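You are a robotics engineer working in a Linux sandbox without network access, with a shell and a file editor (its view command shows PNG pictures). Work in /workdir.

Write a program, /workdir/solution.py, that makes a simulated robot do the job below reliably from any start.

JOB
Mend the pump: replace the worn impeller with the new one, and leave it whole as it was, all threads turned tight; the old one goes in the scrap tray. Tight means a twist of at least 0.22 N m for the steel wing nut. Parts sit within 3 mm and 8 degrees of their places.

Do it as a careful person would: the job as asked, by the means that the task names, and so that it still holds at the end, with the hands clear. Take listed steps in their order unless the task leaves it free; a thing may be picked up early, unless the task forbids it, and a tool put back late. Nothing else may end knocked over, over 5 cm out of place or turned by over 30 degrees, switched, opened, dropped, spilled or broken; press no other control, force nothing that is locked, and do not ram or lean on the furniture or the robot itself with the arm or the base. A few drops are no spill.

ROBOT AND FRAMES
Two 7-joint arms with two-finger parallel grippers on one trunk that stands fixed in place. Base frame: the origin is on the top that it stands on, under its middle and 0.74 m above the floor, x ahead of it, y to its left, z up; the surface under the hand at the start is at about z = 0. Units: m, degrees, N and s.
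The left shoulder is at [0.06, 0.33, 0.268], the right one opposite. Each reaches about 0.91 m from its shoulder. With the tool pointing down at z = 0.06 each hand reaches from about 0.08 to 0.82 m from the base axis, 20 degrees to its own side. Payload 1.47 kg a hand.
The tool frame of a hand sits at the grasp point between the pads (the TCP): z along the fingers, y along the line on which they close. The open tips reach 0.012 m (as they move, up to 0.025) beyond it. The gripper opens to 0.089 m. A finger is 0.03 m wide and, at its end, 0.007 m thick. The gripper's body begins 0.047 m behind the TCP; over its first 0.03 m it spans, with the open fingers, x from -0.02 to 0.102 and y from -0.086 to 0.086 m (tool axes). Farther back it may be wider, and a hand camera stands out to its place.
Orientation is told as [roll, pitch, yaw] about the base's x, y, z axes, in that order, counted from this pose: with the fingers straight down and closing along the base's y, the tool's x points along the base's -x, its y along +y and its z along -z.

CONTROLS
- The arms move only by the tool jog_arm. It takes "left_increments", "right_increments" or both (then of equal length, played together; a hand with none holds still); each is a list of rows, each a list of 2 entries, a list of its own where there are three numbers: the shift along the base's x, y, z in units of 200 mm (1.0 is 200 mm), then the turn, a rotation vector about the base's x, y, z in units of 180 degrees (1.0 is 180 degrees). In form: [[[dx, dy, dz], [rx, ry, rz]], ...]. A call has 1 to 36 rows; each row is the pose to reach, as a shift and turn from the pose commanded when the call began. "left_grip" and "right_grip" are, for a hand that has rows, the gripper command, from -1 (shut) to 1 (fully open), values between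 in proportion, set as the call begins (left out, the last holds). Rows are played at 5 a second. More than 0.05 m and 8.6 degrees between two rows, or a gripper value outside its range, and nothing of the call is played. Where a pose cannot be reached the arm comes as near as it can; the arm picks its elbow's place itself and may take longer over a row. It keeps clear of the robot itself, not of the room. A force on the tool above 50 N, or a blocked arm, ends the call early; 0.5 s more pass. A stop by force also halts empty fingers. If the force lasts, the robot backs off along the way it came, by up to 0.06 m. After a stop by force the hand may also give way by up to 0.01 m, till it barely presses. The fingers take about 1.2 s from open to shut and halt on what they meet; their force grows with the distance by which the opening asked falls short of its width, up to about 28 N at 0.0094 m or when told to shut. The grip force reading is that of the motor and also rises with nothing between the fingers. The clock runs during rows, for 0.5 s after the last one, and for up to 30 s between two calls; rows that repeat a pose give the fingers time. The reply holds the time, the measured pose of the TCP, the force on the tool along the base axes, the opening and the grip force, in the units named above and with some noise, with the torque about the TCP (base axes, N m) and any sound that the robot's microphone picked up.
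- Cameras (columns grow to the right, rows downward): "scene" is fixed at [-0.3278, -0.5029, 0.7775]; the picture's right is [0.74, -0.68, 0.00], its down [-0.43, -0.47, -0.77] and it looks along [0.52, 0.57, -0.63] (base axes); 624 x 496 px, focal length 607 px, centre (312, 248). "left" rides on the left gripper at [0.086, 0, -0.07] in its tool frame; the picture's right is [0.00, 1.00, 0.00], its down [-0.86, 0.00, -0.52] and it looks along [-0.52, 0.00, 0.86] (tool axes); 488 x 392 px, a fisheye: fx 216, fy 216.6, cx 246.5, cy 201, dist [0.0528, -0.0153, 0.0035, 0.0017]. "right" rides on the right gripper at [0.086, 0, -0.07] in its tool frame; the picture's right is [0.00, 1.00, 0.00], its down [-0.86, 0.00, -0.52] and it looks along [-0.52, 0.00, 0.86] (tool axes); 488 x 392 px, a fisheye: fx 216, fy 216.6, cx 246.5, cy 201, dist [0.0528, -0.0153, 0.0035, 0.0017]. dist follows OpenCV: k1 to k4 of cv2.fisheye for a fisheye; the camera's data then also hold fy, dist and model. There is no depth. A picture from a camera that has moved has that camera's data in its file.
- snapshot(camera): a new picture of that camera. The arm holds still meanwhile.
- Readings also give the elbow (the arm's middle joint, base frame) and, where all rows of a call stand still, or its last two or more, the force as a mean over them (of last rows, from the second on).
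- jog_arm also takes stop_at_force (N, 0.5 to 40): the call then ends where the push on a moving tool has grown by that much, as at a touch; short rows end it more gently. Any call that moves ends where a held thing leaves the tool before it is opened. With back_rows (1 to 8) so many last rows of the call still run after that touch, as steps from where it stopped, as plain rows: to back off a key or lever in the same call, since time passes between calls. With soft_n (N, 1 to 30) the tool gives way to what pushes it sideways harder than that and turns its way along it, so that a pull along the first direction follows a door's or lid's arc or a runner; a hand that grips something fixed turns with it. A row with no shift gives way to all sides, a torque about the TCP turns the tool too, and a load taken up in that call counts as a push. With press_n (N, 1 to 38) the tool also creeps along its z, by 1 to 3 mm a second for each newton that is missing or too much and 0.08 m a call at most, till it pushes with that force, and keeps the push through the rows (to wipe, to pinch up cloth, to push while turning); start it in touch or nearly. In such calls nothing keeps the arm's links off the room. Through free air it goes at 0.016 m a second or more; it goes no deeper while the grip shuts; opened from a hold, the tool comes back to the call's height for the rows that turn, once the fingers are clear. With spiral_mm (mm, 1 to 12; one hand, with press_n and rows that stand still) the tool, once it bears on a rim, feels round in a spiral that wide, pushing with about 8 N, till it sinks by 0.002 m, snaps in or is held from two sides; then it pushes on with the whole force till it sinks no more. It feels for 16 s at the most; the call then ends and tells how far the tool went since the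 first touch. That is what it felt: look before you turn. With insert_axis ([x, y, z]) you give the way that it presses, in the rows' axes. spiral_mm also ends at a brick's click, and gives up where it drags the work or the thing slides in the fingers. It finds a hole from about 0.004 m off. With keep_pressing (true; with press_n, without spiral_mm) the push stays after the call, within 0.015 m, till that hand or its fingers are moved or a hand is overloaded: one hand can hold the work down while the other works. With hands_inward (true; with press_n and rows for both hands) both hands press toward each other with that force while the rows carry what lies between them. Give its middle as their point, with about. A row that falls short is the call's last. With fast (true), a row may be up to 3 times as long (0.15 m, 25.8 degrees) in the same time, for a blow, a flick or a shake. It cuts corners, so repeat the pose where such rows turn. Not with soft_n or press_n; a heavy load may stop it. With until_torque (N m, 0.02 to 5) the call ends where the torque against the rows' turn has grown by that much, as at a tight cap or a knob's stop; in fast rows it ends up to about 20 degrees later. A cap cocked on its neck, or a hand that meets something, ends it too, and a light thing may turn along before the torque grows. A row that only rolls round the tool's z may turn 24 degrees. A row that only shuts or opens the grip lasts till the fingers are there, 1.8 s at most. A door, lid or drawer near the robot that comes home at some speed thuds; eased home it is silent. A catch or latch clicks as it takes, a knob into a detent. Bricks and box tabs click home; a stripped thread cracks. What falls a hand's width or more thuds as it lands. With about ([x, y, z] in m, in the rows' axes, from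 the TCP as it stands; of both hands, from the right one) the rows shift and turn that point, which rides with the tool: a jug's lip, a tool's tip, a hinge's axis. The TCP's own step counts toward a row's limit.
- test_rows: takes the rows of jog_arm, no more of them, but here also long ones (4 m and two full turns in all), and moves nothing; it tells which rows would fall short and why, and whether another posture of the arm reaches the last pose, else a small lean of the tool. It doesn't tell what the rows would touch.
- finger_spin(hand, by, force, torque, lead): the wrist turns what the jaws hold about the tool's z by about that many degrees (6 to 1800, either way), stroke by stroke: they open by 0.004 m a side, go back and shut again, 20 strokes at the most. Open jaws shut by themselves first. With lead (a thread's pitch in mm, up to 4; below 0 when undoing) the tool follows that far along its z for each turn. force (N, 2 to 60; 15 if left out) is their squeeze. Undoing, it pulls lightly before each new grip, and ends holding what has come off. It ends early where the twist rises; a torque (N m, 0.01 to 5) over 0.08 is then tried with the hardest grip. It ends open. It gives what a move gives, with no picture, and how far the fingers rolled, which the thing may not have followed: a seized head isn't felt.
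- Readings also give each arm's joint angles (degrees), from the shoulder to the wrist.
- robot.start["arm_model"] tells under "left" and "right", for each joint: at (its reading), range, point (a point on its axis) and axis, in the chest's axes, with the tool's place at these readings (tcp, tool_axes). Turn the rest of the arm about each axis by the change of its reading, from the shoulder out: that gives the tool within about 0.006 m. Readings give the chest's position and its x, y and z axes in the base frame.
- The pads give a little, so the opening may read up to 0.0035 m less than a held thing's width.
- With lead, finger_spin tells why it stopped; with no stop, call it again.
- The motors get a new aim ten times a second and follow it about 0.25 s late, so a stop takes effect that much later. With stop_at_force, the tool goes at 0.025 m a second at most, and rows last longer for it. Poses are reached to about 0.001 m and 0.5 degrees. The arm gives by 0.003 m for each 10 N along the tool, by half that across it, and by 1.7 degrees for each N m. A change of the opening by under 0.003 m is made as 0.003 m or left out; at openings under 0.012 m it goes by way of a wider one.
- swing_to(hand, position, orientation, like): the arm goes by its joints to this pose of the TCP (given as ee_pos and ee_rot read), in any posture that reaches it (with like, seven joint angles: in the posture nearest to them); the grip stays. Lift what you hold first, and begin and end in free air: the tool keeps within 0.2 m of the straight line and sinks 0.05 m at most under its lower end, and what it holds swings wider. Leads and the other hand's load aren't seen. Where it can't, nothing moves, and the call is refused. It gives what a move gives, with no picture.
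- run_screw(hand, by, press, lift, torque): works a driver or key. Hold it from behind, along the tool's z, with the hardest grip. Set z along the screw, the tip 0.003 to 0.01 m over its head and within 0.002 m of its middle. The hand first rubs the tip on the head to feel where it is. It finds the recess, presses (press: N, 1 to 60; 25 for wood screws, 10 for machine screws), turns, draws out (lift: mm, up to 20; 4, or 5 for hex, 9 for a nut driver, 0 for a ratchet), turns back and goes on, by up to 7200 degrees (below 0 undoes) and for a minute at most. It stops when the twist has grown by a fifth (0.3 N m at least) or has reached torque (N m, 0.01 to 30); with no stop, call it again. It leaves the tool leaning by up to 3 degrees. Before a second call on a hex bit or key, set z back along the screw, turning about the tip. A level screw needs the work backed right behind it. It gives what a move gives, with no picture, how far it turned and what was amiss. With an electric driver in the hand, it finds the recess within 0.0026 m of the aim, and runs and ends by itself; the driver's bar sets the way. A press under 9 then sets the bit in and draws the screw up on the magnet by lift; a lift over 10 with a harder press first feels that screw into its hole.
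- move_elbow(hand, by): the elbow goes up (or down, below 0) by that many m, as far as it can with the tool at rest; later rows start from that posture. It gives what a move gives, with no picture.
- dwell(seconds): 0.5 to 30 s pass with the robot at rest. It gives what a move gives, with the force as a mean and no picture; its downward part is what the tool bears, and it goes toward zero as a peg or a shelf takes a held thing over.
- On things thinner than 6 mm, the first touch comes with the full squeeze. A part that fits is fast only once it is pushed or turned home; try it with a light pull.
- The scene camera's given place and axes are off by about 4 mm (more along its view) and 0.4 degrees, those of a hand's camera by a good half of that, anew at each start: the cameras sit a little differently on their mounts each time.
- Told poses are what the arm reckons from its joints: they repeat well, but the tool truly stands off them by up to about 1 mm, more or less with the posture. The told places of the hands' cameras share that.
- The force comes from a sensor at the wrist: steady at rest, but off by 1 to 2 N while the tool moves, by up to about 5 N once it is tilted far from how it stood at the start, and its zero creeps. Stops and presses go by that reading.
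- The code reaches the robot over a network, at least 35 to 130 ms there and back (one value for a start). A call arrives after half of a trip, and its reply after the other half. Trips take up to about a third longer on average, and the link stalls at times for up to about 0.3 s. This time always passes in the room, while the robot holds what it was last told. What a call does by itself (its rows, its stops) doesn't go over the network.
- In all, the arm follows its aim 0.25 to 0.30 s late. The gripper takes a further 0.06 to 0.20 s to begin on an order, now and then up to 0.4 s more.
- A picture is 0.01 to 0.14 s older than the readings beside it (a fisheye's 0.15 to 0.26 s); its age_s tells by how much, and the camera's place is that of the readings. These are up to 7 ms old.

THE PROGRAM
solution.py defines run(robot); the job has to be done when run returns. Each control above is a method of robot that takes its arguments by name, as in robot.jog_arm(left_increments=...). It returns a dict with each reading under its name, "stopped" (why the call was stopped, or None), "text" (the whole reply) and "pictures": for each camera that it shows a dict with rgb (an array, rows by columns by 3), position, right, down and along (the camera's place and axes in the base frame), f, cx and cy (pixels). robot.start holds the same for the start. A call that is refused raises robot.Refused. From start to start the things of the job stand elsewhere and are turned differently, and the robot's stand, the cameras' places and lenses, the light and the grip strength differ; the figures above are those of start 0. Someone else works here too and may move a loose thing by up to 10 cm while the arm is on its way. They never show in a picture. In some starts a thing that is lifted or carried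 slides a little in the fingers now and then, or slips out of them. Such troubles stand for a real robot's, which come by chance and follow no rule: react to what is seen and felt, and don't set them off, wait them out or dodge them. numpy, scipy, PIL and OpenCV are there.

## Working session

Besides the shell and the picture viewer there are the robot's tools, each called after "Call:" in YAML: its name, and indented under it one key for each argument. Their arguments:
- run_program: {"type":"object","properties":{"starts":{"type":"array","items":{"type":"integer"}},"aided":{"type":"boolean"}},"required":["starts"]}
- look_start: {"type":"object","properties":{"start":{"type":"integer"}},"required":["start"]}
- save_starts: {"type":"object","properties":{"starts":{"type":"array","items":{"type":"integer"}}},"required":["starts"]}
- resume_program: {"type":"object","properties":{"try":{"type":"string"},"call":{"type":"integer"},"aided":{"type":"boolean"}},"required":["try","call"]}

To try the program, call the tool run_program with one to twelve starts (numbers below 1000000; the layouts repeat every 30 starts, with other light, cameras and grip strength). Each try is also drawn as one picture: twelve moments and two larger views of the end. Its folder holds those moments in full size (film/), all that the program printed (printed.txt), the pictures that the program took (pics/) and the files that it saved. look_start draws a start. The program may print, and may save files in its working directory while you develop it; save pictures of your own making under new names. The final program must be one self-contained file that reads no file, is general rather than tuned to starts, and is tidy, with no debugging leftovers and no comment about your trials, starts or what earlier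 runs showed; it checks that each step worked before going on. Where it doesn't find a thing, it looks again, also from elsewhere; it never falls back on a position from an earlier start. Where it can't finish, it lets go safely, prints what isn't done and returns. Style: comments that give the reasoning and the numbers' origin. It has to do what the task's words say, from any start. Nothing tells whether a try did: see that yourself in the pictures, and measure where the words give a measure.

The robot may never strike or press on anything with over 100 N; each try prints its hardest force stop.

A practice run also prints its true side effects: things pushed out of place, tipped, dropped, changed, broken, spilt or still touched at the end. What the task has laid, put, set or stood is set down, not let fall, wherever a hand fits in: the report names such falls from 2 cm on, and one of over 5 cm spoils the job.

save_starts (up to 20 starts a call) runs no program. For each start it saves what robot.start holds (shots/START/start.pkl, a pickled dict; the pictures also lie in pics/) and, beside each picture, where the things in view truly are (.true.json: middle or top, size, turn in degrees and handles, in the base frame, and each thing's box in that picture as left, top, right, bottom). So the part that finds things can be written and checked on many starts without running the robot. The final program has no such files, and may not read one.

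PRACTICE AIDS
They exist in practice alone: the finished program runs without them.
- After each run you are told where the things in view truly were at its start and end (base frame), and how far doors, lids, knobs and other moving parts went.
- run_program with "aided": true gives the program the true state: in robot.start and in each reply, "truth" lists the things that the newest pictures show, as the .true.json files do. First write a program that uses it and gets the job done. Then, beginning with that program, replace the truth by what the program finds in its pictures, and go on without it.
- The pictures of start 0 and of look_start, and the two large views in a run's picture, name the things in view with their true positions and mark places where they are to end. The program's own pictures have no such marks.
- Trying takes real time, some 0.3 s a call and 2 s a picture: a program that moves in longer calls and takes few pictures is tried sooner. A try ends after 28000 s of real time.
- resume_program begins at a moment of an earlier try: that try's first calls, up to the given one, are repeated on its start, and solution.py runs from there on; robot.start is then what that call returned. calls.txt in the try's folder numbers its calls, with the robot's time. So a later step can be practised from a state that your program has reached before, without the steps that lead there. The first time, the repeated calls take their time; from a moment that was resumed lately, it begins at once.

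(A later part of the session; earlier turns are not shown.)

View /workdir/pics/m1.png

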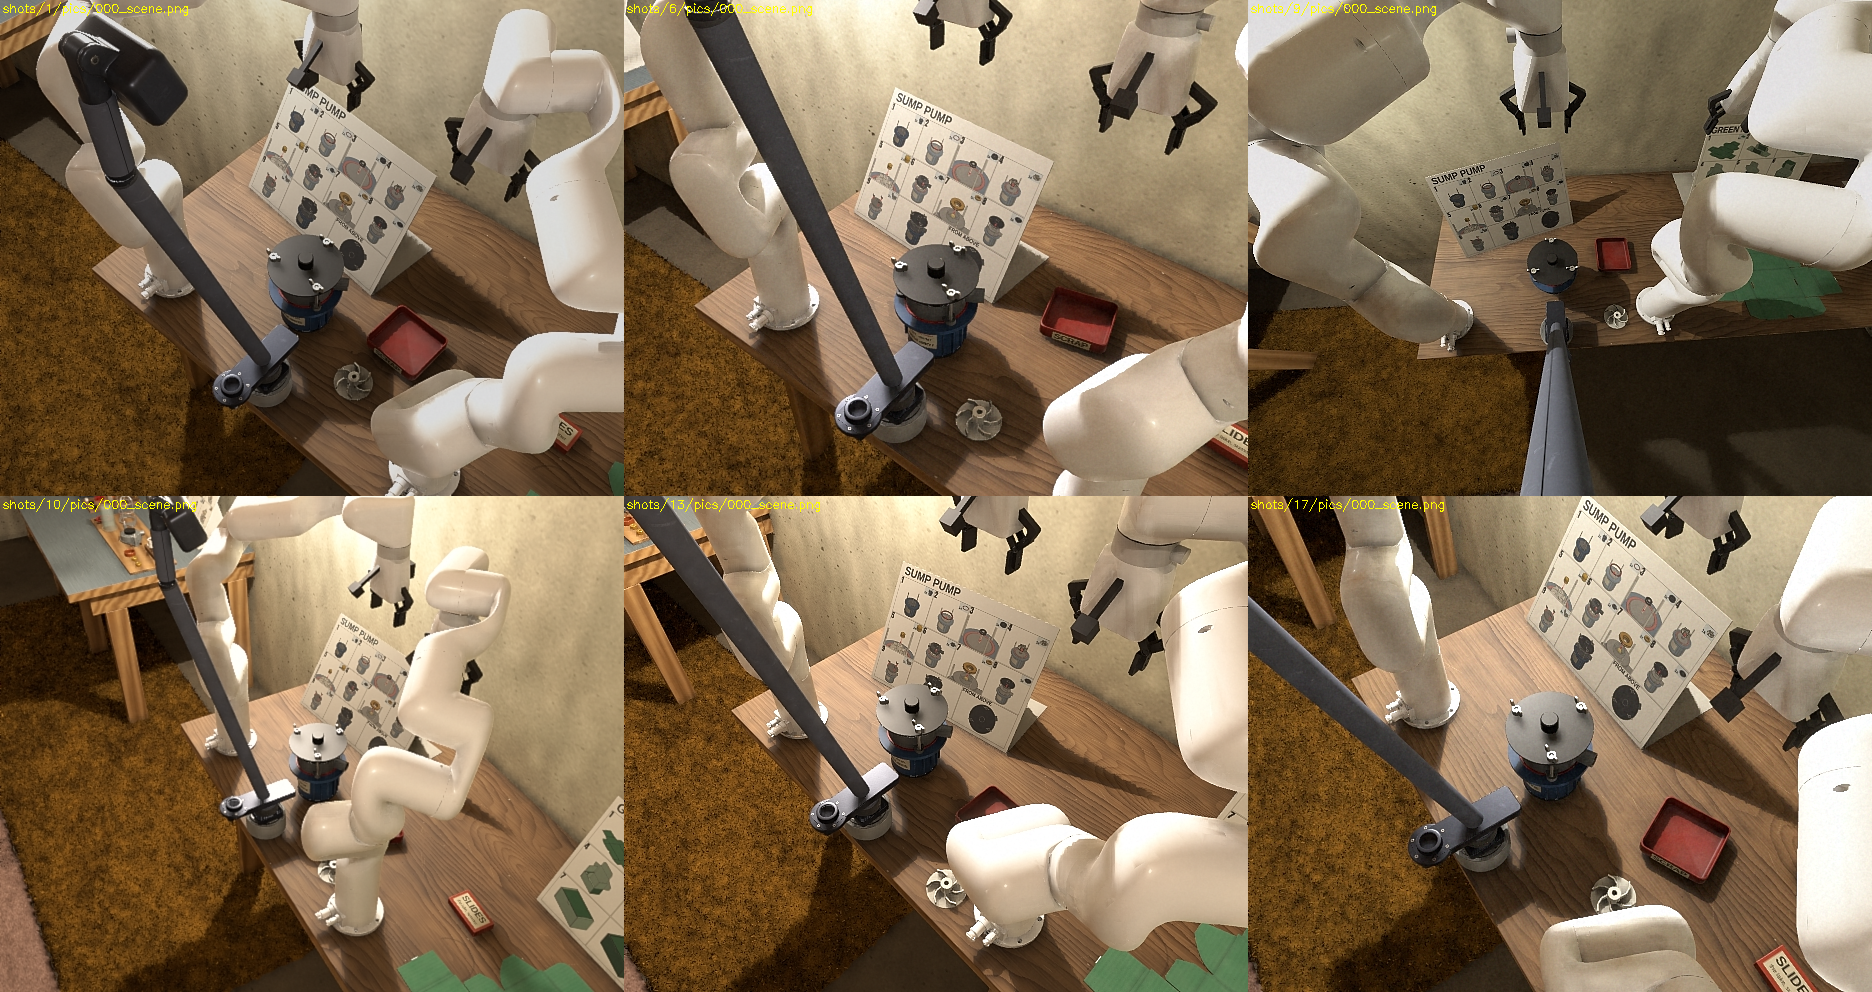

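View /workdir/pics/z.png

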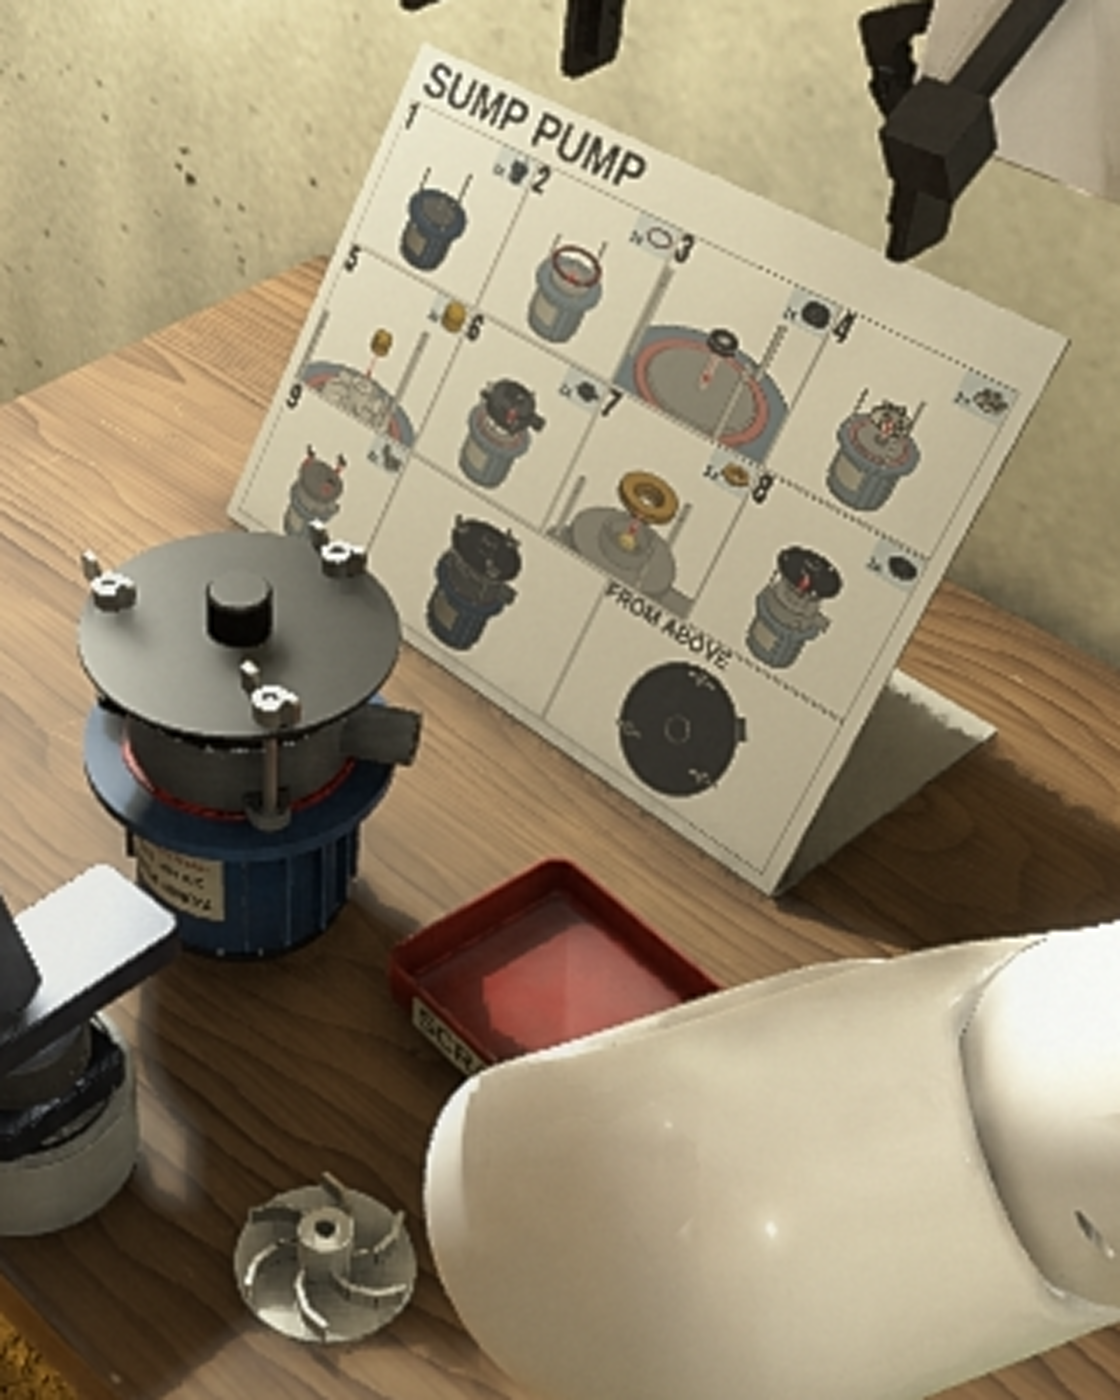

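```bash
mkdir -p /workdir/dev; cd /workdir; cat > dev/base.py <<'E'
import numpy as np, cv2, pickle, json
from scipy.spatial.transform import Rotation as Rot
R_DOWN=np.diag([-1.,1.,-1.])
def ori(yaw=0,pitch=0,roll=0):
    return Rot.from_euler('xyz',[roll,pitch,yaw],degrees=True).as_matrix()@R_DOWN
class Dev:
    def __init__(s,robot):
        s.r=robot; s.last=robot.start; s.n=0; s.log=[]
    def pose(s,h):
        e=s.last[h+'_ee_rot']
        return np.array(s.last[h+'_ee_pos']),ori(e[2],e[1],e[0])
    def call(s,name,show=True,**k):
        o=getattr(s.r,name)(**k)
        if 'time' in o and 'left_ee_pos' in o: s.last=o
        if show: s.show(name,o,k)
        return o
    def show(s,name,o,k):
        h=k.get('hand') or ('left' if 'left_increments' in k else 'right')
        if 'left_ee_pos' in o:
            print(name,h,'t',o['time'],o[h+'_ee_pos'],o[h+'_ee_rot'],'F',o[h+'_wrist_force'],'T',o[h+'_wrist_torque'],'w',o[h+'_grip_width'],o[h+'_grip_force'],'J',o[h+'_joint angles'],'stop',o['stopped'])
        ex=[l for l in o['text'].split('\n') if not l.startswith(('left_','right_','time','chest'))]
        if ex: print('   TEXT',ex)
    def rows(s,h,p,R=None,step=0.045,ang=8,hold=0):
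        p0,R0=s.pose(h)
        if R is None: R=R0
        d=np.array(p)-p0; rv=Rot.from_matrix(R@R0.T).as_rotvec(degrees=True)
        n=int(max(1,np.ceil(np.linalg.norm(d)/step),np.ceil(np.linalg.norm(rv)/ang)))
        r=[[list(d*i/n/0.2),list(rv*i/n/180)] for i in range(1,n+1)]
        return r+[r[-1]]*hold
    def go(s,h,p,R=None,grip=None,step=0.045,hold=0,**k):
        k[h+'_increments']=s.rows(h,p,R,step,hold=hold)
        if grip is not None: k[h+'_grip']=grip
        return s.call('jog_arm',**k)
    def by(s,h,d,**k):
        return s.go(h,s.pose(h)[0]+np.array(d),**k)
    def grip(s,h,w,n=1):
        return s.call('jog_arm',**{h+'_increments':[[[0,0,0],[0,0,0]]]*n,h+'_grip':float(np.clip(w/0.089*2-1,-1,1))})
    def snap(s,cam,tag=''):
        o=s.r.snapshot(camera=cam)
        pic=o['pictures'][cam]
        s.n+=1
        pickle.dump({'pic':pic,'read':{k:v for k,v in s.last.items() if k!='pictures'},'truth':o.get('truth')},open(f'snap_{s.n:02d}_{cam}_{tag}.pkl','wb'))
        return o
E
cat > dev/e1.py <<'E'
def run(robot):
    d=Dev(robot)
    o=d.go('left',[0.33,0.17,0.36],ori(0,-30))
    print(o.keys(), o['pictures'].keys()); print(o['text'])
    for y,z,x in [(0.17,0.27,0.38),(0.07,0.27,0.38),(-0.02,0.27,0.38)]:
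        if y<0.05: d.go('right',[0.34,-0.33,0.39])
        d.go('left',[x,y,z],ori(0,-25))
        o=d.snap('left','leaf')
    print(o.keys()); print(o['text']); print(o.get('truth'))
    d.go('left',[0.30,0.05,0.33],ori(0,0))
    d.go('left',[0.21,0.05,0.30],ori(0,0))
    d.snap('left','pump')
    d.go('left',[0.175,0.05,0.24],ori(0,0))
    d.snap('left','pump')
    d.go('left',[0.175,0.05,0.24],ori(-90,0))
    d.snap('left','pump')
    d.go('left',[0.175,0.2,0.24],ori(-90,0))
    d.go('left',[0.175,0.2,0.14],ori(-90,-15))
    d.snap('left','pump')
    d.snap('scene')
E
cat dev/base.py dev/e1.py > solution.py
```

```text
(no output)
```

Call:
run_program:
  starts: [0]
  aided: true

```text
start 0: the program ran to its end; ended at 19 s after 19 calls; force stops 0; side effects: none; picture: runs/003_start0/film.png
truly, at the start (base frame, m): pump gasket middle [0.175, 0.05, 0.101], turned -90.0 degrees; new impeller middle [0.053, -0.136, 0.013], turned 57.0 degrees; pump housing middle [0.184, 0.042, 0.129], turned -90.0 degrees; pump strainer middle [0.175, 0.05, 0.164], turned -90.0 degrees; steel wing nut middle [0.237, 0.05, 0.177], turned -90.0 degrees; steel wing nut middle [0.144, 0.104, 0.177], turned -90.0 degrees; steel wing nut middle [0.144, -0.004, 0.177], turned -90.0 degrees; scrap tray top [0.225, -0.113, 0.004], turned 84.0 degrees; pump leaflet middle [0.463, 0.07, 0.133], turned -92.0 degrees; pump motor middle [0.175, 0.05, 0.088], turned -90.0 degrees; scrap tray middle [0.225, -0.113, 0.014], turned -96.0 degrees
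truly, at the end (base frame, m): pump gasket middle [0.175, 0.05, 0.101], turned -90.0 degrees; new impeller middle [0.053, -0.136, 0.013], turned 57.0 degrees; pump housing middle [0.184, 0.042, 0.129], turned -90.0 degrees; pump strainer middle [0.175, 0.05, 0.164], turned -90.0 degrees; steel wing nut middle [0.237, 0.05, 0.177], turned -90.0 degrees; steel wing nut middle [0.144, 0.104, 0.177], turned -90.0 degrees; steel wing nut middle [0.144, -0.004, 0.177], turned -90.0 degrees; scrap tray top [0.225, -0.113, 0.004], turned 84.0 degrees; pump motor middle [0.175, 0.05, 0.088], turned -90.0 degrees; pump leaflet middle [0.463, 0.07, 0.133], turned -92.0 degrees; scrap tray middle [0.225, -0.113, 0.014], turned -96.0 degrees; slide box middle [0.28, -0.46, 0.01], turned -94.0 degrees
lt': 0, 'foot_top_z': [0.167, 0.186]}, {'name': 'steel wing nut', 'centre': [0.144, -0.004, 0.177], 'size': [0.035, 0.015, 0.02], 'yaw': -90.0, 'tilt': 0, 'foot_top_z': [0.167, 0.186]}, {'name': 'scrap tray', 'top': [0.225, -0.113, 0.004], 'size': [0.116, 0.106], 'yaw': 84.0}, {'name': 'pump leaflet', 'centre': [0.463, 0.07, 0.133], 'size': [0.42, 0.193, 0.265], 'yaw': -92.0, 'tilt': 0, 'foot_top_z': [0.0, 0.265]}, {'name': 'pump motor', 'centre': [0.175, 0.05, 0.088], 'size': [0.148, 0.148, 0.175], 'yaw': -90.0, 'tilt': 0, 'foot_top_z': [0.0, 0.175]}, {'name': 'scrap tray', 'centre': [0.225, -0.113, 0.014], 'size': [0.125, 0.115, 0.028], 'yaw': -96.0, 'tilt': 0, 'foot_top_z': [0.0, 0.028]}, {'name': 'slide box', 'centre': [0.28, -0.46, 0.01], 'size': [0.1, 0.054, 0.019], 'yaw': -94.0, 'tilt': 0, 'foot_top_z': [0.0, 0.019]}]
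jog_arm left t 10.4 [0.3001, 0.0494, 0.3289] [-0.1, -0.3, -0.2] F [-0.1, 0.2, 0.4] T [-0.02, -0.01, 0.0] w 0.0888 0.0 J [44.6, -21.6, 4.0, 121.8, 1.3, 79.5, -132.1] stop None
   TEXT ["left joints allow a turn about the tool's z of: [50.0, -350.0]"]
jog_arm left t 11.6 [0.2099, 0.0499, 0.2996] [-0.1, 0.1, 0.3] F [-0.5, 0.0, 0.1] T [-0.01, -0.06, 0.0] w 0.0888 0.0 J [48.8, -32.4, 10.1, 134.2, 5.6, 77.8, -123.5] stop None
   TEXT ["left joints allow a turn about the tool's z of: [120.0, -350.0]"]
jog_arm left t 12.8 [0.1745, 0.0507, 0.2404] [0.0, 0.1, -0.1] F [0.1, 0.3, 0.3] T [-0.05, 0.0, -0.02] w 0.0888 0.1 J [51.4, -35.2, 13.6, 145.4, 8.5, 69.4, -120.4] stop None
   TEXT ["left joints allow a turn about the tool's z of: [130.0, -350.0]"]
jog_arm left t 16.0 [0.1754, 0.0491, 0.2397] [0.0, -0.1, -89.9] F [0.0, 0.3, 0.2] T [-0.04, -0.01, 0.0] w 0.0888 0.0 J [117.4, -45.8, -39.6, 143.8, -28.0, 76.2, -175.3] stop None
   TEXT ["left joints allow a turn about the tool's z of: [40.0, -360.0]"]
jog_arm left t 17.5 [0.1746, 0.2, 0.2404] [0.2, -0.1, -90.1] F [0.0, 0.1, 0.3] T [0.0, 0.02, 0.0] w 0.0888 0.0 J [120.2, -91.8, -33.4, 155.9, -36.6, 111.6, -164.0] stop None
   TEXT ["left joints allow a turn about the tool's z of: [40.0, -360.0]"]
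jog_arm left t 18.8 [0.1752, 0.1994, 0.1614] [0.0, -11.4, -89.8] F [0.4, -0.1, 0.4] T [0.02, 0.04, -0.01] w 0.0888 0.1 J [100.2, -115.5, -46.5, 173.8, -49.9, 108.3, -175.3] stop None
   TEXT ['left hand out of reach, approached as far as the arm can: row 3 (row 3: joint 2, 7 at its end (1 is at the shoulder); short by 0.021 m and 3.0 degrees)', "left joints allow a turn about the tool's z of: [0.0, -20.0]"]
```

```bash
cd /workdir; ls -R runs/003_start0 | head -80; cat runs/003_start0/calls.txt; head -c 3000 runs/003_start0/printed.txt
```

```text
runs/003_start0:
calls.txt
film
film.png
pics
printed.txt
snap_01_left_leaf.pkl
snap_02_left_leaf.pkl
snap_03_left_leaf.pkl
snap_04_left_pump.pkl
snap_05_left_pump.pkl
snap_06_left_pump.pkl
snap_07_left_pump.pkl
snap_08_scene_.pkl
solution.py

runs/003_start0/film:
00_0s.png
01_0s.png
02_6s.png
03_6s.png
04_12s.png
05_12s.png
06_18s.png
07_18s.png
08_19s.png
09_19s.png
10_19s.png
11_19s.png

runs/003_start0/pics:
000_left.json
000_left.png
000_right.json
000_right.png
000_scene.json
000_scene.png
003_left.json
003_left.png
005_left.json
005_left.png
009_left.json
009_left.png
013_left.json
013_left.png
015_left.json
015_left.png
017_left.json
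017_left.png
021_left.json
021_left.png
022_scene.json
022_scene.png
1 1.6 s jog_arm
2 2.8 s jog_arm
3 2.9 s snapshot
4 4.1 s jog_arm
5 4.2 s snapshot
6 6.2 s jog_arm
7 8.0 s jog_arm
8 8.2 s snapshot
9 10.4 s jog_arm
10 11.6 s jog_arm
11 11.7 s snapshot
12 12.8 s jog_arm
13 12.9 s snapshot
14 16.0 s jog_arm
15 16.1 s snapshot
16 17.5 s jog_arm
17 18.8 s jog_arm
18 18.9 s snapshot
19 19.1 s snapshot
jog_arm left t 1.6 [0.33, 0.1703, 0.3596] [-0.2, -29.9, 0.1] F [-0.2, -0.2, 0.4] T [0.03, -0.01, 0.02] w 0.0888 0.0 J [39.5, -52.7, 2.9, 145.5, -18.8, 65.1, -133.6] stop None
   TEXT ["left joints allow a turn about the tool's z of: [80.0, -310.0]"]
dict_keys(['stopped', 'text', 'time', 'left_ee_pos', 'left_ee_rot', 'left_wrist_force', 'left_wrist_torque', 'left_grip_width', 'left_grip_force', 'left_joint angles', 'left_elbow', 'right_ee_pos', 'right_ee_rot', 'right_wrist_force', 'right_wrist_torque', 'right_grip_width', 'right_grip_force', 'right_joint angles', 'right_elbow', "left joints allow a turn about the tool's z of", 'chest position', 'chest axes', 'truth', 'pictures']) dict_keys([])
time: 1.6
left_ee_pos: [0.33, 0.1703, 0.3596]
left_ee_rot: [-0.2, -29.9, 0.1]
left_wrist_force: [-0.2, -0.2, 0.4]
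left_wrist_torque: [0.03, -0.01, 0.02]
left_grip_width: 0.0888
left_grip_force: 0.0
left_joint angles: [39.5, -52.7, 2.9, 145.5, -18.8, 65.1, -133.6]
left_elbow: [-0.0969, 0.4562, 0.4869]
right_ee_pos: [0.3377, -0.1973, 0.3905]
right_ee_rot: [0.1, -0.1, 0.1]
right_wrist_force: [0.0, -0.1, 0.1]
right_wrist_torque: [0.0, 0.0, 0.0]
right_grip_width: 0.0888
right_grip_force: 0.0
right_joint angles: [68.3, -37.3, -27.1, 118.3, -16.1, 95.5, -135.6]
right_elbow: [0.03, -0.4691, 0.529]
left joints allow a turn about the tool's z of: [80.0, -310.0]
chest position: [-0.0001, -0.0001, 0.268]
chest axes: [[1.0, 0.0001, 0.0], [-0.0001, 1.0, 0.0], [0.0, 0.0, 1.0]]
jog_arm left t 2.8 [0.38, 0.17, 0.2708] [0.3, -25.1, 0.0] F [-0.3, -0.3, 0.6] T [0.04, -0.01, 0.01] w 0.0888 0.1 J [37.6, -40.2, -3.6, 151.6, -21.8, 49.6, -134.0] stop None
   TEXT ["left joints allow a turn about the tool's z of: [70.0, -360.0]"]
jog_arm left t 4.1 [0.3797, 0.0687, 0.2694] [0.0, -24.7, 0.2] F [-0.1, 0.1, 0.4] T [-0.01, 0.01, 0.0] w 0.0888 0.1 J [40.5, -24.9, 5.8, 140.6, -20.5, 48.6, -122.1] stop None
   TEXT ["left joints allow a turn about the tool's z of: [60.0, -350.0]"]
jog_arm right t 6.2 [0.3408, -0.3295, 0.3902] [0.1, -0.1, 0.0] F [-0.3, 0.2, -0.1] T [-0.02, -0.05, 0.0] w 0.0888 0.0 J [61.1, -49.6, -32.7, 120.4, -25.0, 102.9, -147.5] stop None
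   TEXT ["right joints allow a turn about the tool's z of: [360.0, -90.0]"]
jog_arm left t 8.0 [0.3805, -0.0193, 0.2707] [0.1, -25.1, -0.3] F [-0.2, 0.1, 0.2] T [0.0, -0.02, -0.01] w 0.0888 0.1 J [41.6, -11.2, 12.9, 127.4, -23.2, 50.7, -112.9] stop None
   TEXT ["left joints allow a turn about the tool's z of: [60.0, -340.0]"]
dict_keys(['stopped', 'text', 'taken', 'truth', 'pictures'])
taken
[{'name': 'pump gasket', 'centre': [0.175, 0.05, 0.101], 'size': [0.112, 0.112, 0.003], 'yaw': -90.0, 'tilt': 0, 'foot_top_z': [0.1, 0.103]}, {'name': 'new impeller', 'centre': [0.053, -0.136, 0.013], 'size': [0.076, 0.076, 0.026], 'yaw': 57.0, 'tilt': 0, 'foot_top_z': [0.0, 0.026]}, {'name': 'pump housing', 'centre': [0.184, 0.042, 0.129], 'size': [0.142, 0.124, 0.052], 'yaw': -90.0, 'tilt': 0, 'foot_top_z': [0.103, 0.155]}, {'name': 'pump straine
```

View /workdir/runs/003_start0/film.png

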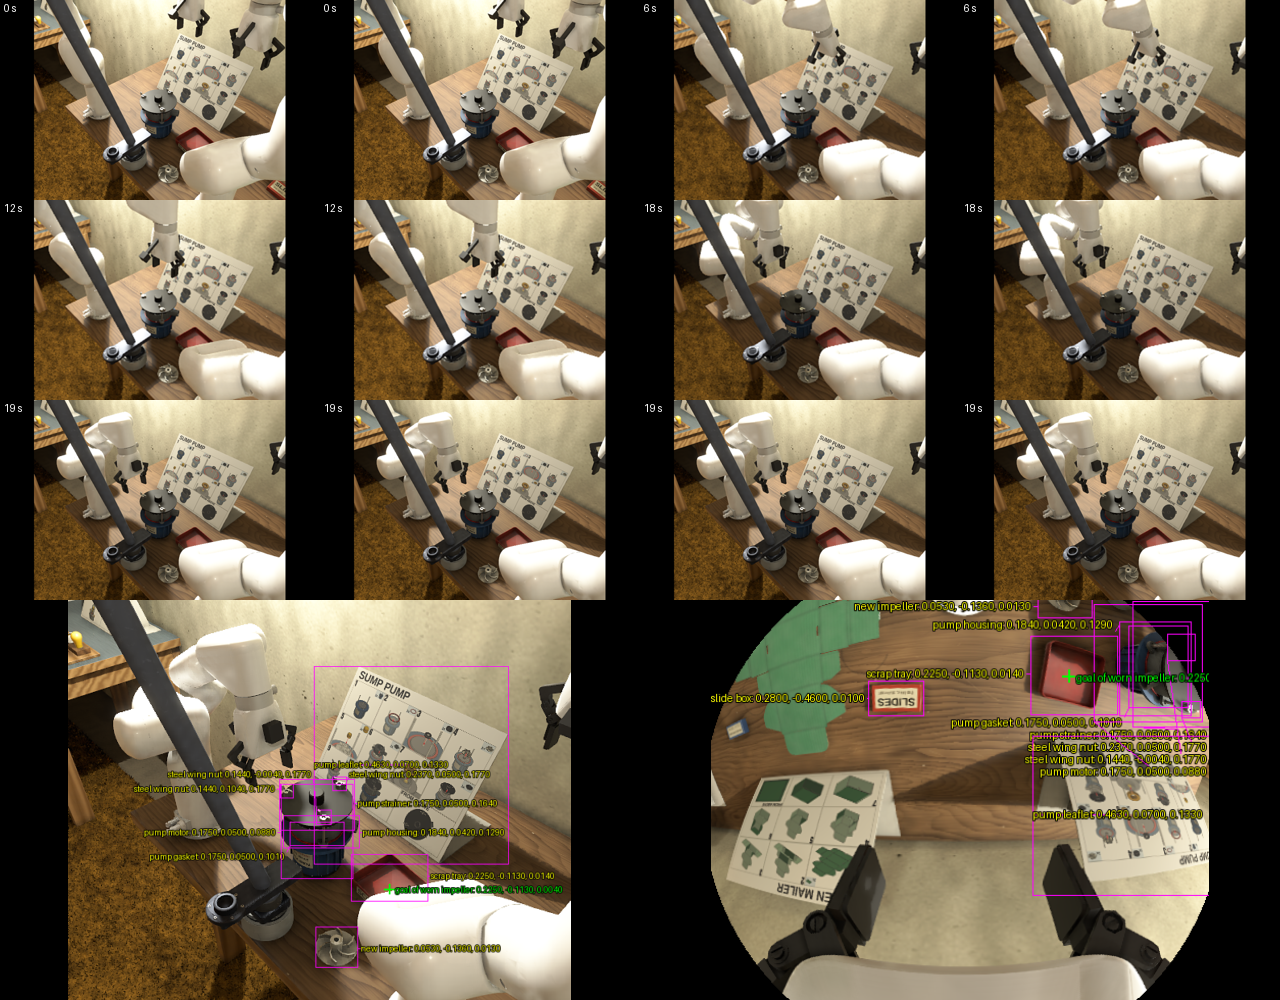

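```bash
cd /workdir; python3 - <<'E'
import cv2,numpy as np
d='runs/003_start0/pics/'
ims=[cv2.resize(cv2.imread(d+f'{n}_left.png')[::-1,::-1],None,fx=2,fy=2,interpolation=cv2.INTER_CUBIC) for n in ['003','005','009','013','015','017','021']]
cv2.imwrite('pics/a.png',np.vstack([np.hstack(ims[:2]),np.hstack(ims[2:4])]))
cv2.imwrite('pics/b.png',np.vstack([np.hstack(ims[3:5]),np.hstack(ims[5:7])]))
E
```

```text
(no output)
```

View /workdir/pics/a.png

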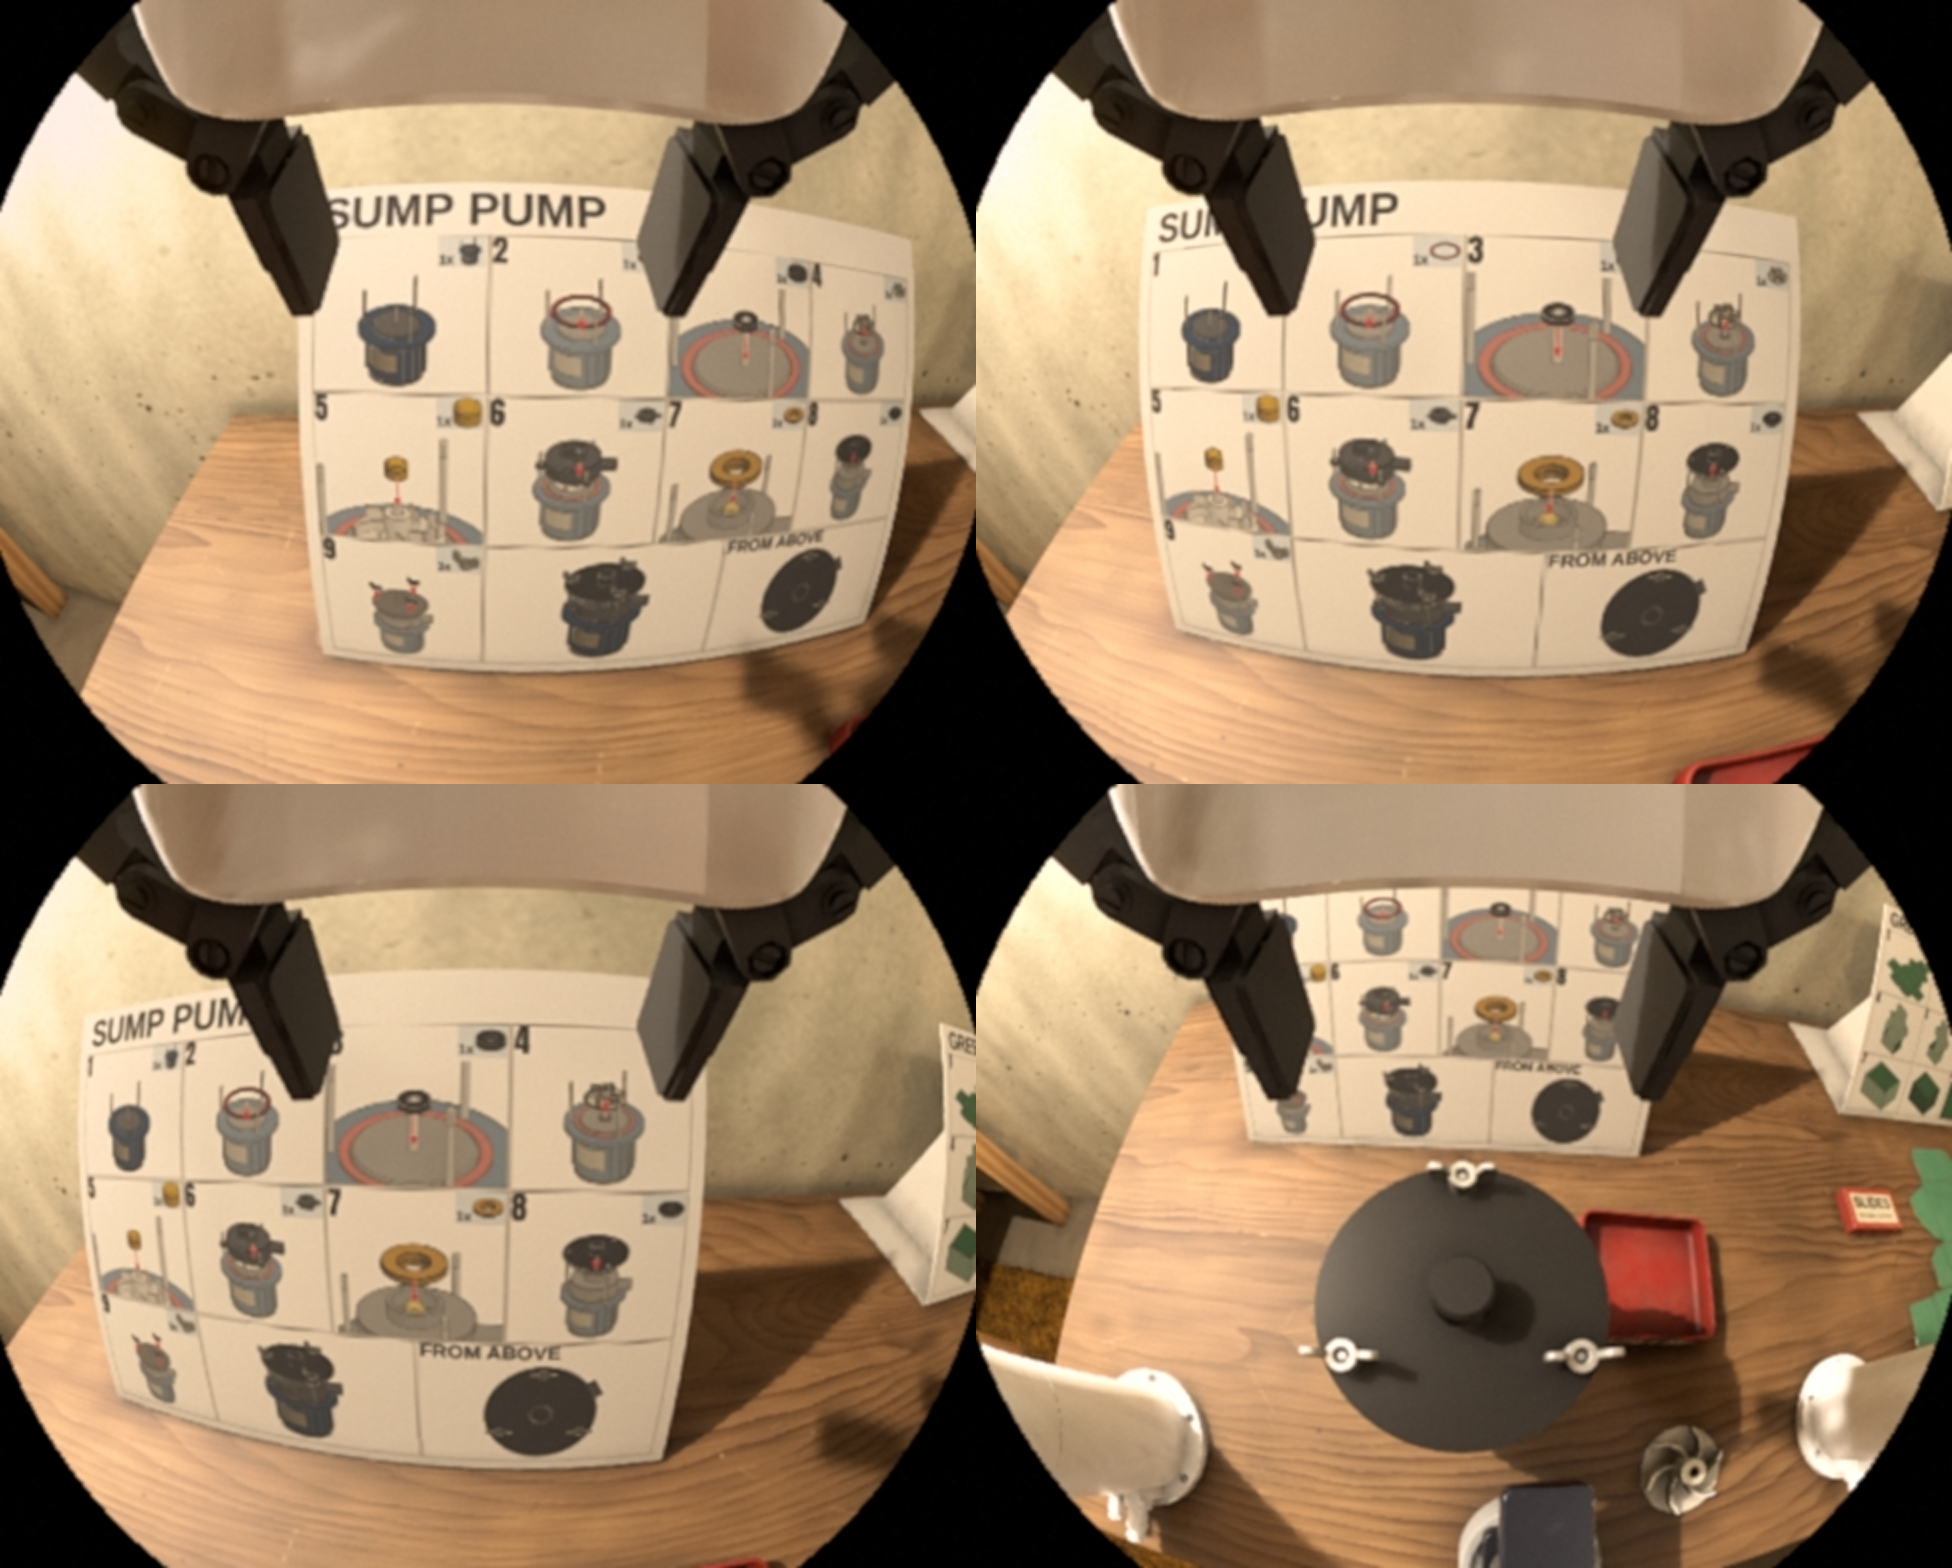

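View /workdir/pics/b.png

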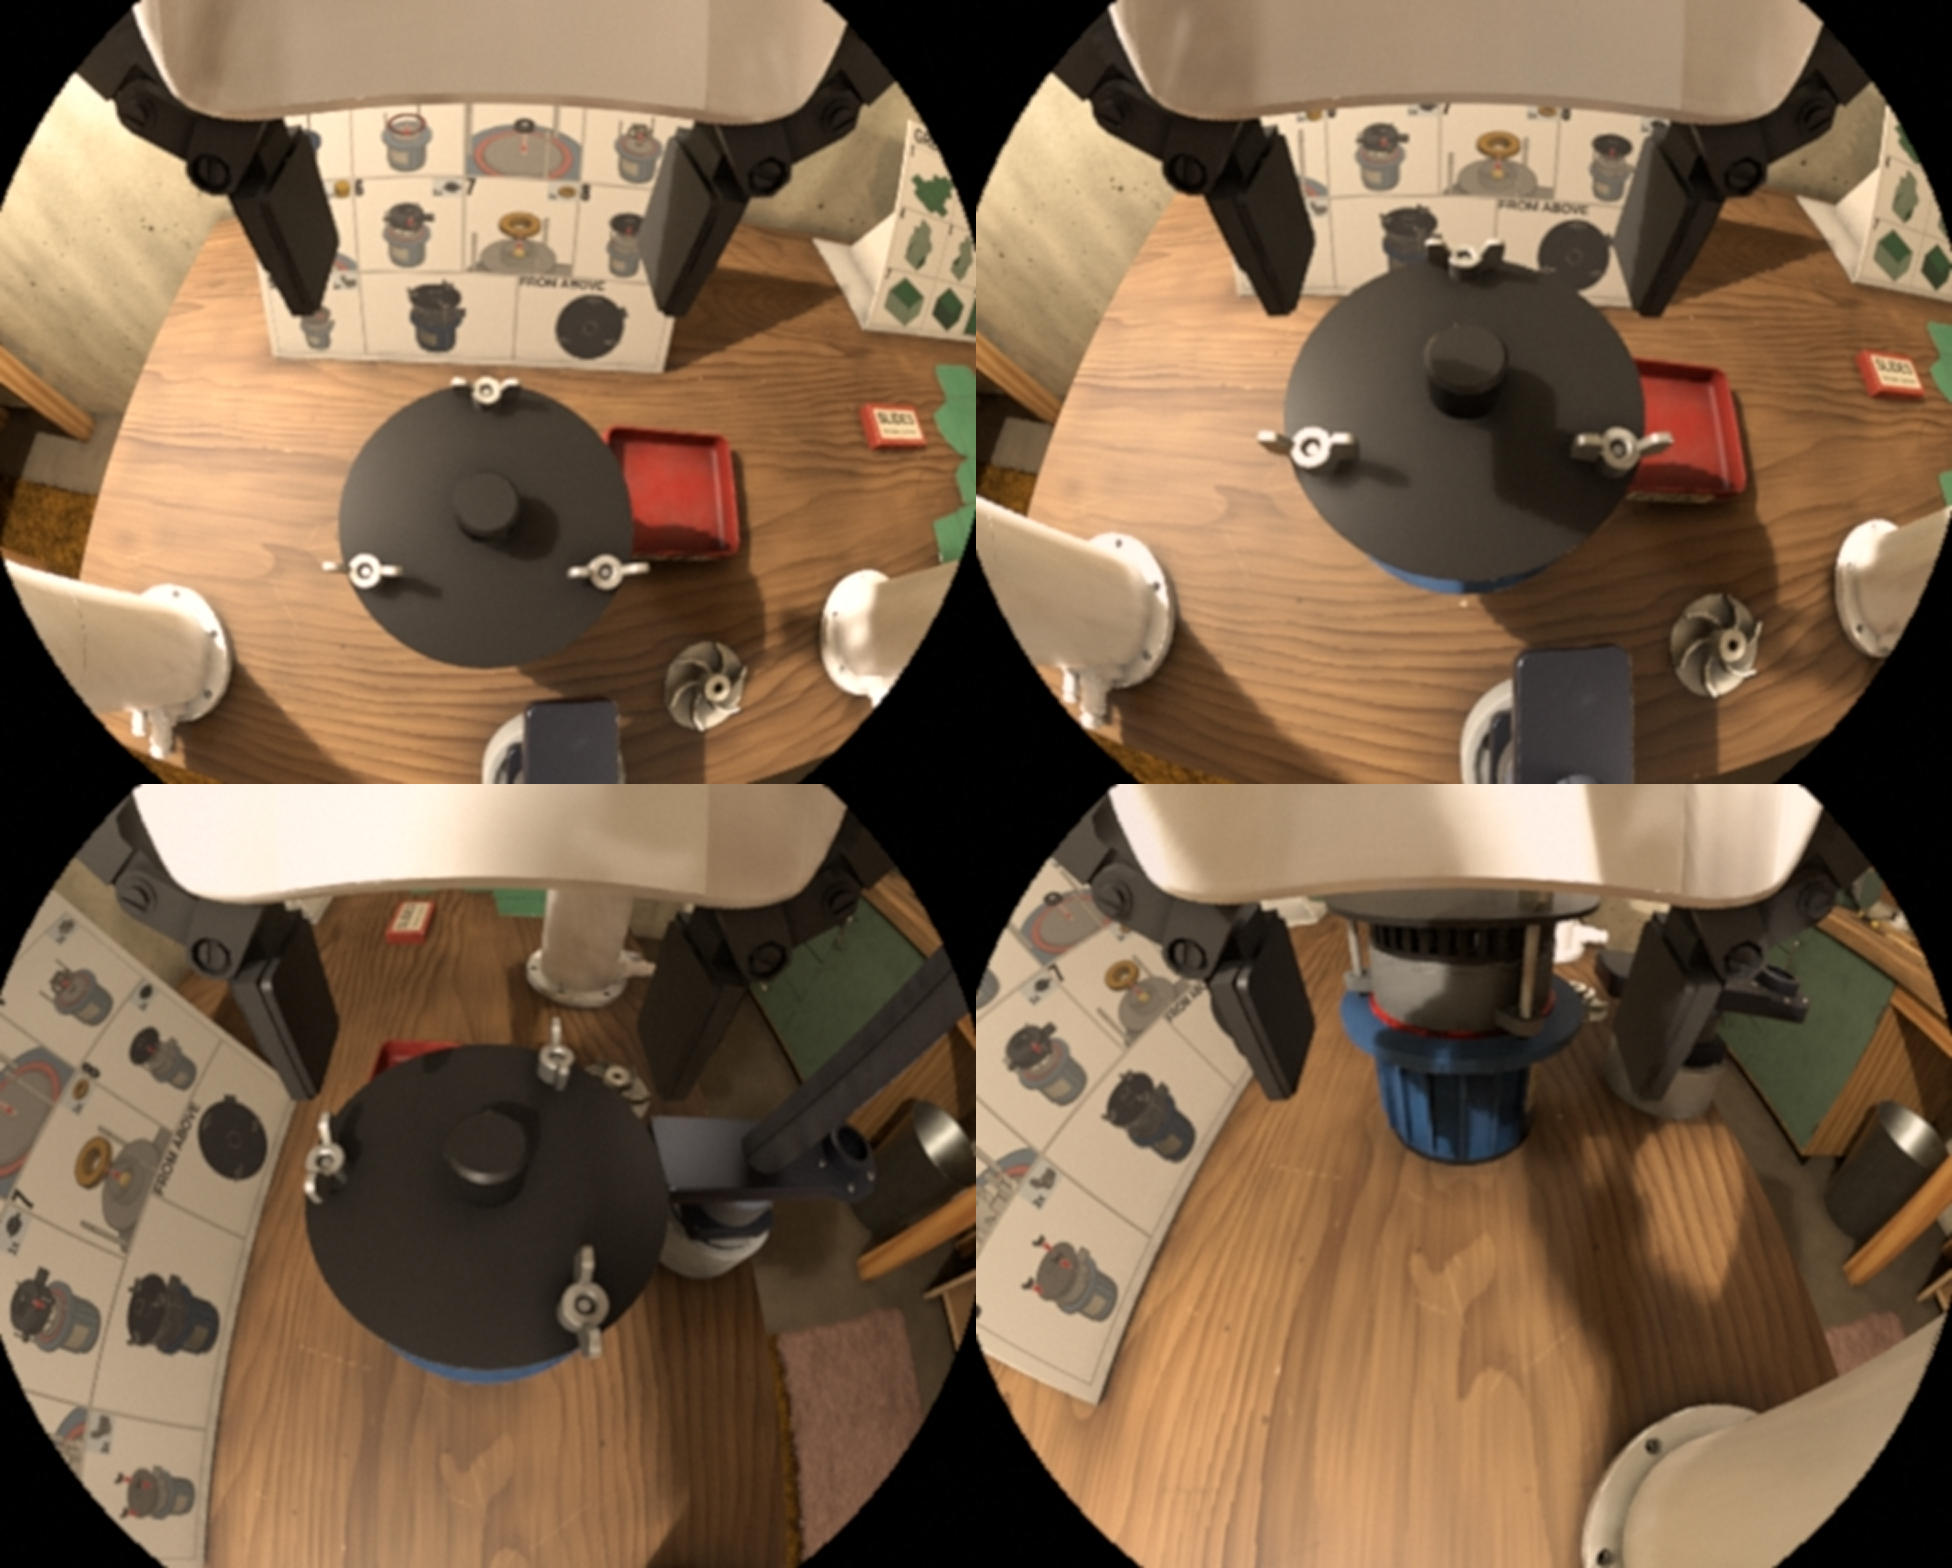

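```bash
cd /workdir; cat > dev/e2.py <<'E'
def run(robot):
    d=Dev(robot)
    d.go('left',[0.28,0.14,0.30],ori(0,0))
    d.go('left',[0.29,-0.0,0.30],ori(0,0))
    d.go('left',[0.175,0.05,0.25],ori(0,0))
    # fingertip reach on the strainer's knob is impossible wide open; use the table
    d.go('left',[0.27,0.20,0.25],ori(0,0))
    d.go('left',[0.28,0.20,0.06],ori(0,0))
    for w in [0.089,0.07,0.05,0.035,0.02,0.0]:
        d.grip('left',w)
        d.go('left',[0.28,0.20,0.032],ori(0,0))
        d.go('left',[0.28,0.20,0.0],ori(0,0),step=0.002,stop_at_force=3)
        d.call('dwell',seconds=0.5)
        d.go('left',[0.28,0.20,0.045],ori(0,0))
        if w in(0.035,0.0): d.snap('left','w')
    d.go('left',[0.27,0.20,0.25],ori(0,0))
    d.grip('left',0.04)
    d.go('left',[0.237,0.05,0.25],ori(90,0))
    d.go('left',[0.237,0.05,0.22],ori(90,0))
    d.snap('left','nut')
    d.go('left',[0.237,0.05,0.196],ori(90,0),stop_at_force=5,step=0.01)
    d.snap('left','nut')
    d.grip('left',0.0)
    d.snap('left','nut')
    o=d.call('finger_spin',hand='left',by=-360,lead=-1.0)
    o=d.snap('left','nut')
    print([t for t in o['truth'] if 'nut' in t['name']])
E
cat dev/base.py dev/e2.py > solution.py
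```

```text
(no output)
```

Call:
run_program:
  starts: [0]
  aided: true

```text
start 0: the program ran to its end; ended at 88 s after 48 calls; force stops 0; side effects: none; picture: runs/004_start0/film.png
truly, at the start (base frame, m): pump gasket middle [0.175, 0.05, 0.101], turned -90.0 degrees; new impeller middle [0.053, -0.136, 0.013], turned 57.0 degrees; pump housing middle [0.184, 0.042, 0.129], turned -90.0 degrees; pump strainer middle [0.175, 0.05, 0.164], turned -90.0 degrees; steel wing nut middle [0.237, 0.05, 0.177], turned -90.0 degrees; steel wing nut middle [0.144, 0.104, 0.177], turned -90.0 degrees; steel wing nut middle [0.144, -0.004, 0.177], turned -90.0 degrees; scrap tray top [0.225, -0.113, 0.004], turned 84.0 degrees; pump leaflet middle [0.463, 0.07, 0.133], turned -92.0 degrees; pump motor middle [0.175, 0.05, 0.088], turned -90.0 degrees; scrap tray middle [0.225, -0.113, 0.014], turned -96.0 degrees
truly, at the end (base frame, m): pump gasket middle [0.175, 0.05, 0.101], turned -90.0 degrees; new impeller middle [0.053, -0.136, 0.013], turned 57.0 degrees; pump housing middle [0.184, 0.042, 0.129], turned -90.0 degrees; pump strainer middle [0.175, 0.05, 0.164], turned -90.0 degrees; steel wing nut middle [0.237, 0.05, 0.178], turned -108.0 degrees; steel wing nut middle [0.144, 0.104, 0.177], turned -90.0 degrees; steel wing nut middle [0.144, -0.004, 0.177], turned -90.0 degrees; scrap tray top [0.225, -0.113, 0.004], turned 84.0 degrees; pump motor middle [0.175, 0.05, 0.088], turned -90.0 degrees; pump leaflet middle [0.463, 0.07, 0.133], turned -92.0 degrees; scrap tray middle [0.225, -0.113, 0.014], turned -96.0 degrees
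0, -0.01, -0.01] w 0.0888 0.1 J [68.3, -37.3, -27.1, 118.3, -16.1, 95.5, -135.6] stop None
jog_arm left t 46.9 [0.2795, 0.2, 0.0455] [0.2, -0.4, 0.2] F [-0.4, 0.1, 0.1] T [0.0, -0.06, 0.0] w 0.0 22.1 J [41.8, -19.5, -14.1, 172.0, -11.0, 27.2, -141.5] stop None
   TEXT ["left joints allow a turn about the tool's z of: [70.0, -350.0]"]
jog_arm left t 48.6 [0.2696, 0.2001, 0.2491] [-0.1, -0.1, 0.2] F [-0.2, 0.2, 0.0] T [-0.02, -0.02, -0.01] w 0.0 22.2 J [43.5, -48.3, -9.0, 151.7, -6.9, 76.2, -140.7] stop None
   TEXT ["left joints allow a turn about the tool's z of: [110.0, -350.0]"]
jog_arm left t 50.0 [0.2701, 0.2001, 0.2496] [0.0, 0.0, 0.2] F [-0.3, 0.0, 0.0] T [0.0, -0.04, 0.0] w 0.04 0.0 J [43.5, -48.1, -9.1, 151.5, -6.9, 76.3, -140.8] stop None
   TEXT ["left joints allow a turn about the tool's z of: [110.0, -350.0]"]
jog_arm left t 53.1 [0.2371, 0.0495, 0.2499] [-0.2, 0.2, 89.7] F [-0.4, 0.0, 0.4] T [-0.01, -0.06, 0.0] w 0.04 0.1 J [28.1, -31.5, 25.1, 139.6, 13.7, 69.7, -45.2] stop None
   TEXT ["left joints allow a turn about the tool's z of: [210.0, -260.0]"]
jog_arm left t 53.9 [0.2375, 0.0509, 0.2198] [0.3, -0.1, 90.2] F [-0.3, 0.0, 0.2] T [0.01, -0.04, -0.01] w 0.04 0.0 J [28.1, -29.8, 26.0, 143.3, 14.1, 64.9, -44.9] stop None
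   TEXT ["left joints allow a turn about the tool's z of: [200.0, -260.0]"]
jog_arm left t 55.6 [0.2364, 0.0496, 0.1958] [-0.1, 0.2, 90.1] F [-0.2, 0.0, 0.2] T [0.01, -0.02, 0.01] w 0.04 0.0 J [28.5, -28.5, 27.1, 146.4, 14.6, 60.0, -44.5] stop None
   TEXT ["left joints allow a turn about the tool's z of: [200.0, -260.0]"]
jog_arm left t 57.3 [0.237, 0.0496, 0.1957] [-0.2, 0.2, 90.1] F [2.2, 0.2, 0.3] T [-0.01, -0.07, 0.02] w 0.0148 28.4 J [28.5, -28.6, 27.1, 146.5, 14.6, 59.9, -44.5] stop None
   TEXT ["left joints allow a turn about the tool's z of: [200.0, -260.0]"]
finger_spin left t 87.7 [0.237, 0.0505, 0.1968] [0.0, 0.0, -89.7] F [-0.2, -0.2, 0.2] T [0.04, -0.02, 0.0] w 0.0433 0.2 J [-2.4, -43.3, 52.3, 144.4, 35.4, 69.7, 117.4] stop None
   TEXT ['fingers rolled: -360.0', 'strokes: 3']
[{'name': 'steel wing nut', 'centre': [0.237, 0.05, 0.178], 'size': [0.035, 0.015, 0.02], 'yaw': -108.0, 'tilt': 0, 'foot_top_z': [0.168, 0.187]}, {'name': 'steel wing nut', 'centre': [0.144, 0.104, 0.177], 'size': [0.035, 0.015, 0.02], 'yaw': -90.0, 'tilt': 0, 'foot_top_z': [0.167, 0.186]}, {'name': 'steel wing nut', 'centre': [0.144, -0.004, 0.177], 'size': [0.035, 0.015, 0.02], 'yaw': -90.0, 'tilt': 0, 'foot_top_z': [0.167, 0.186]}]
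```

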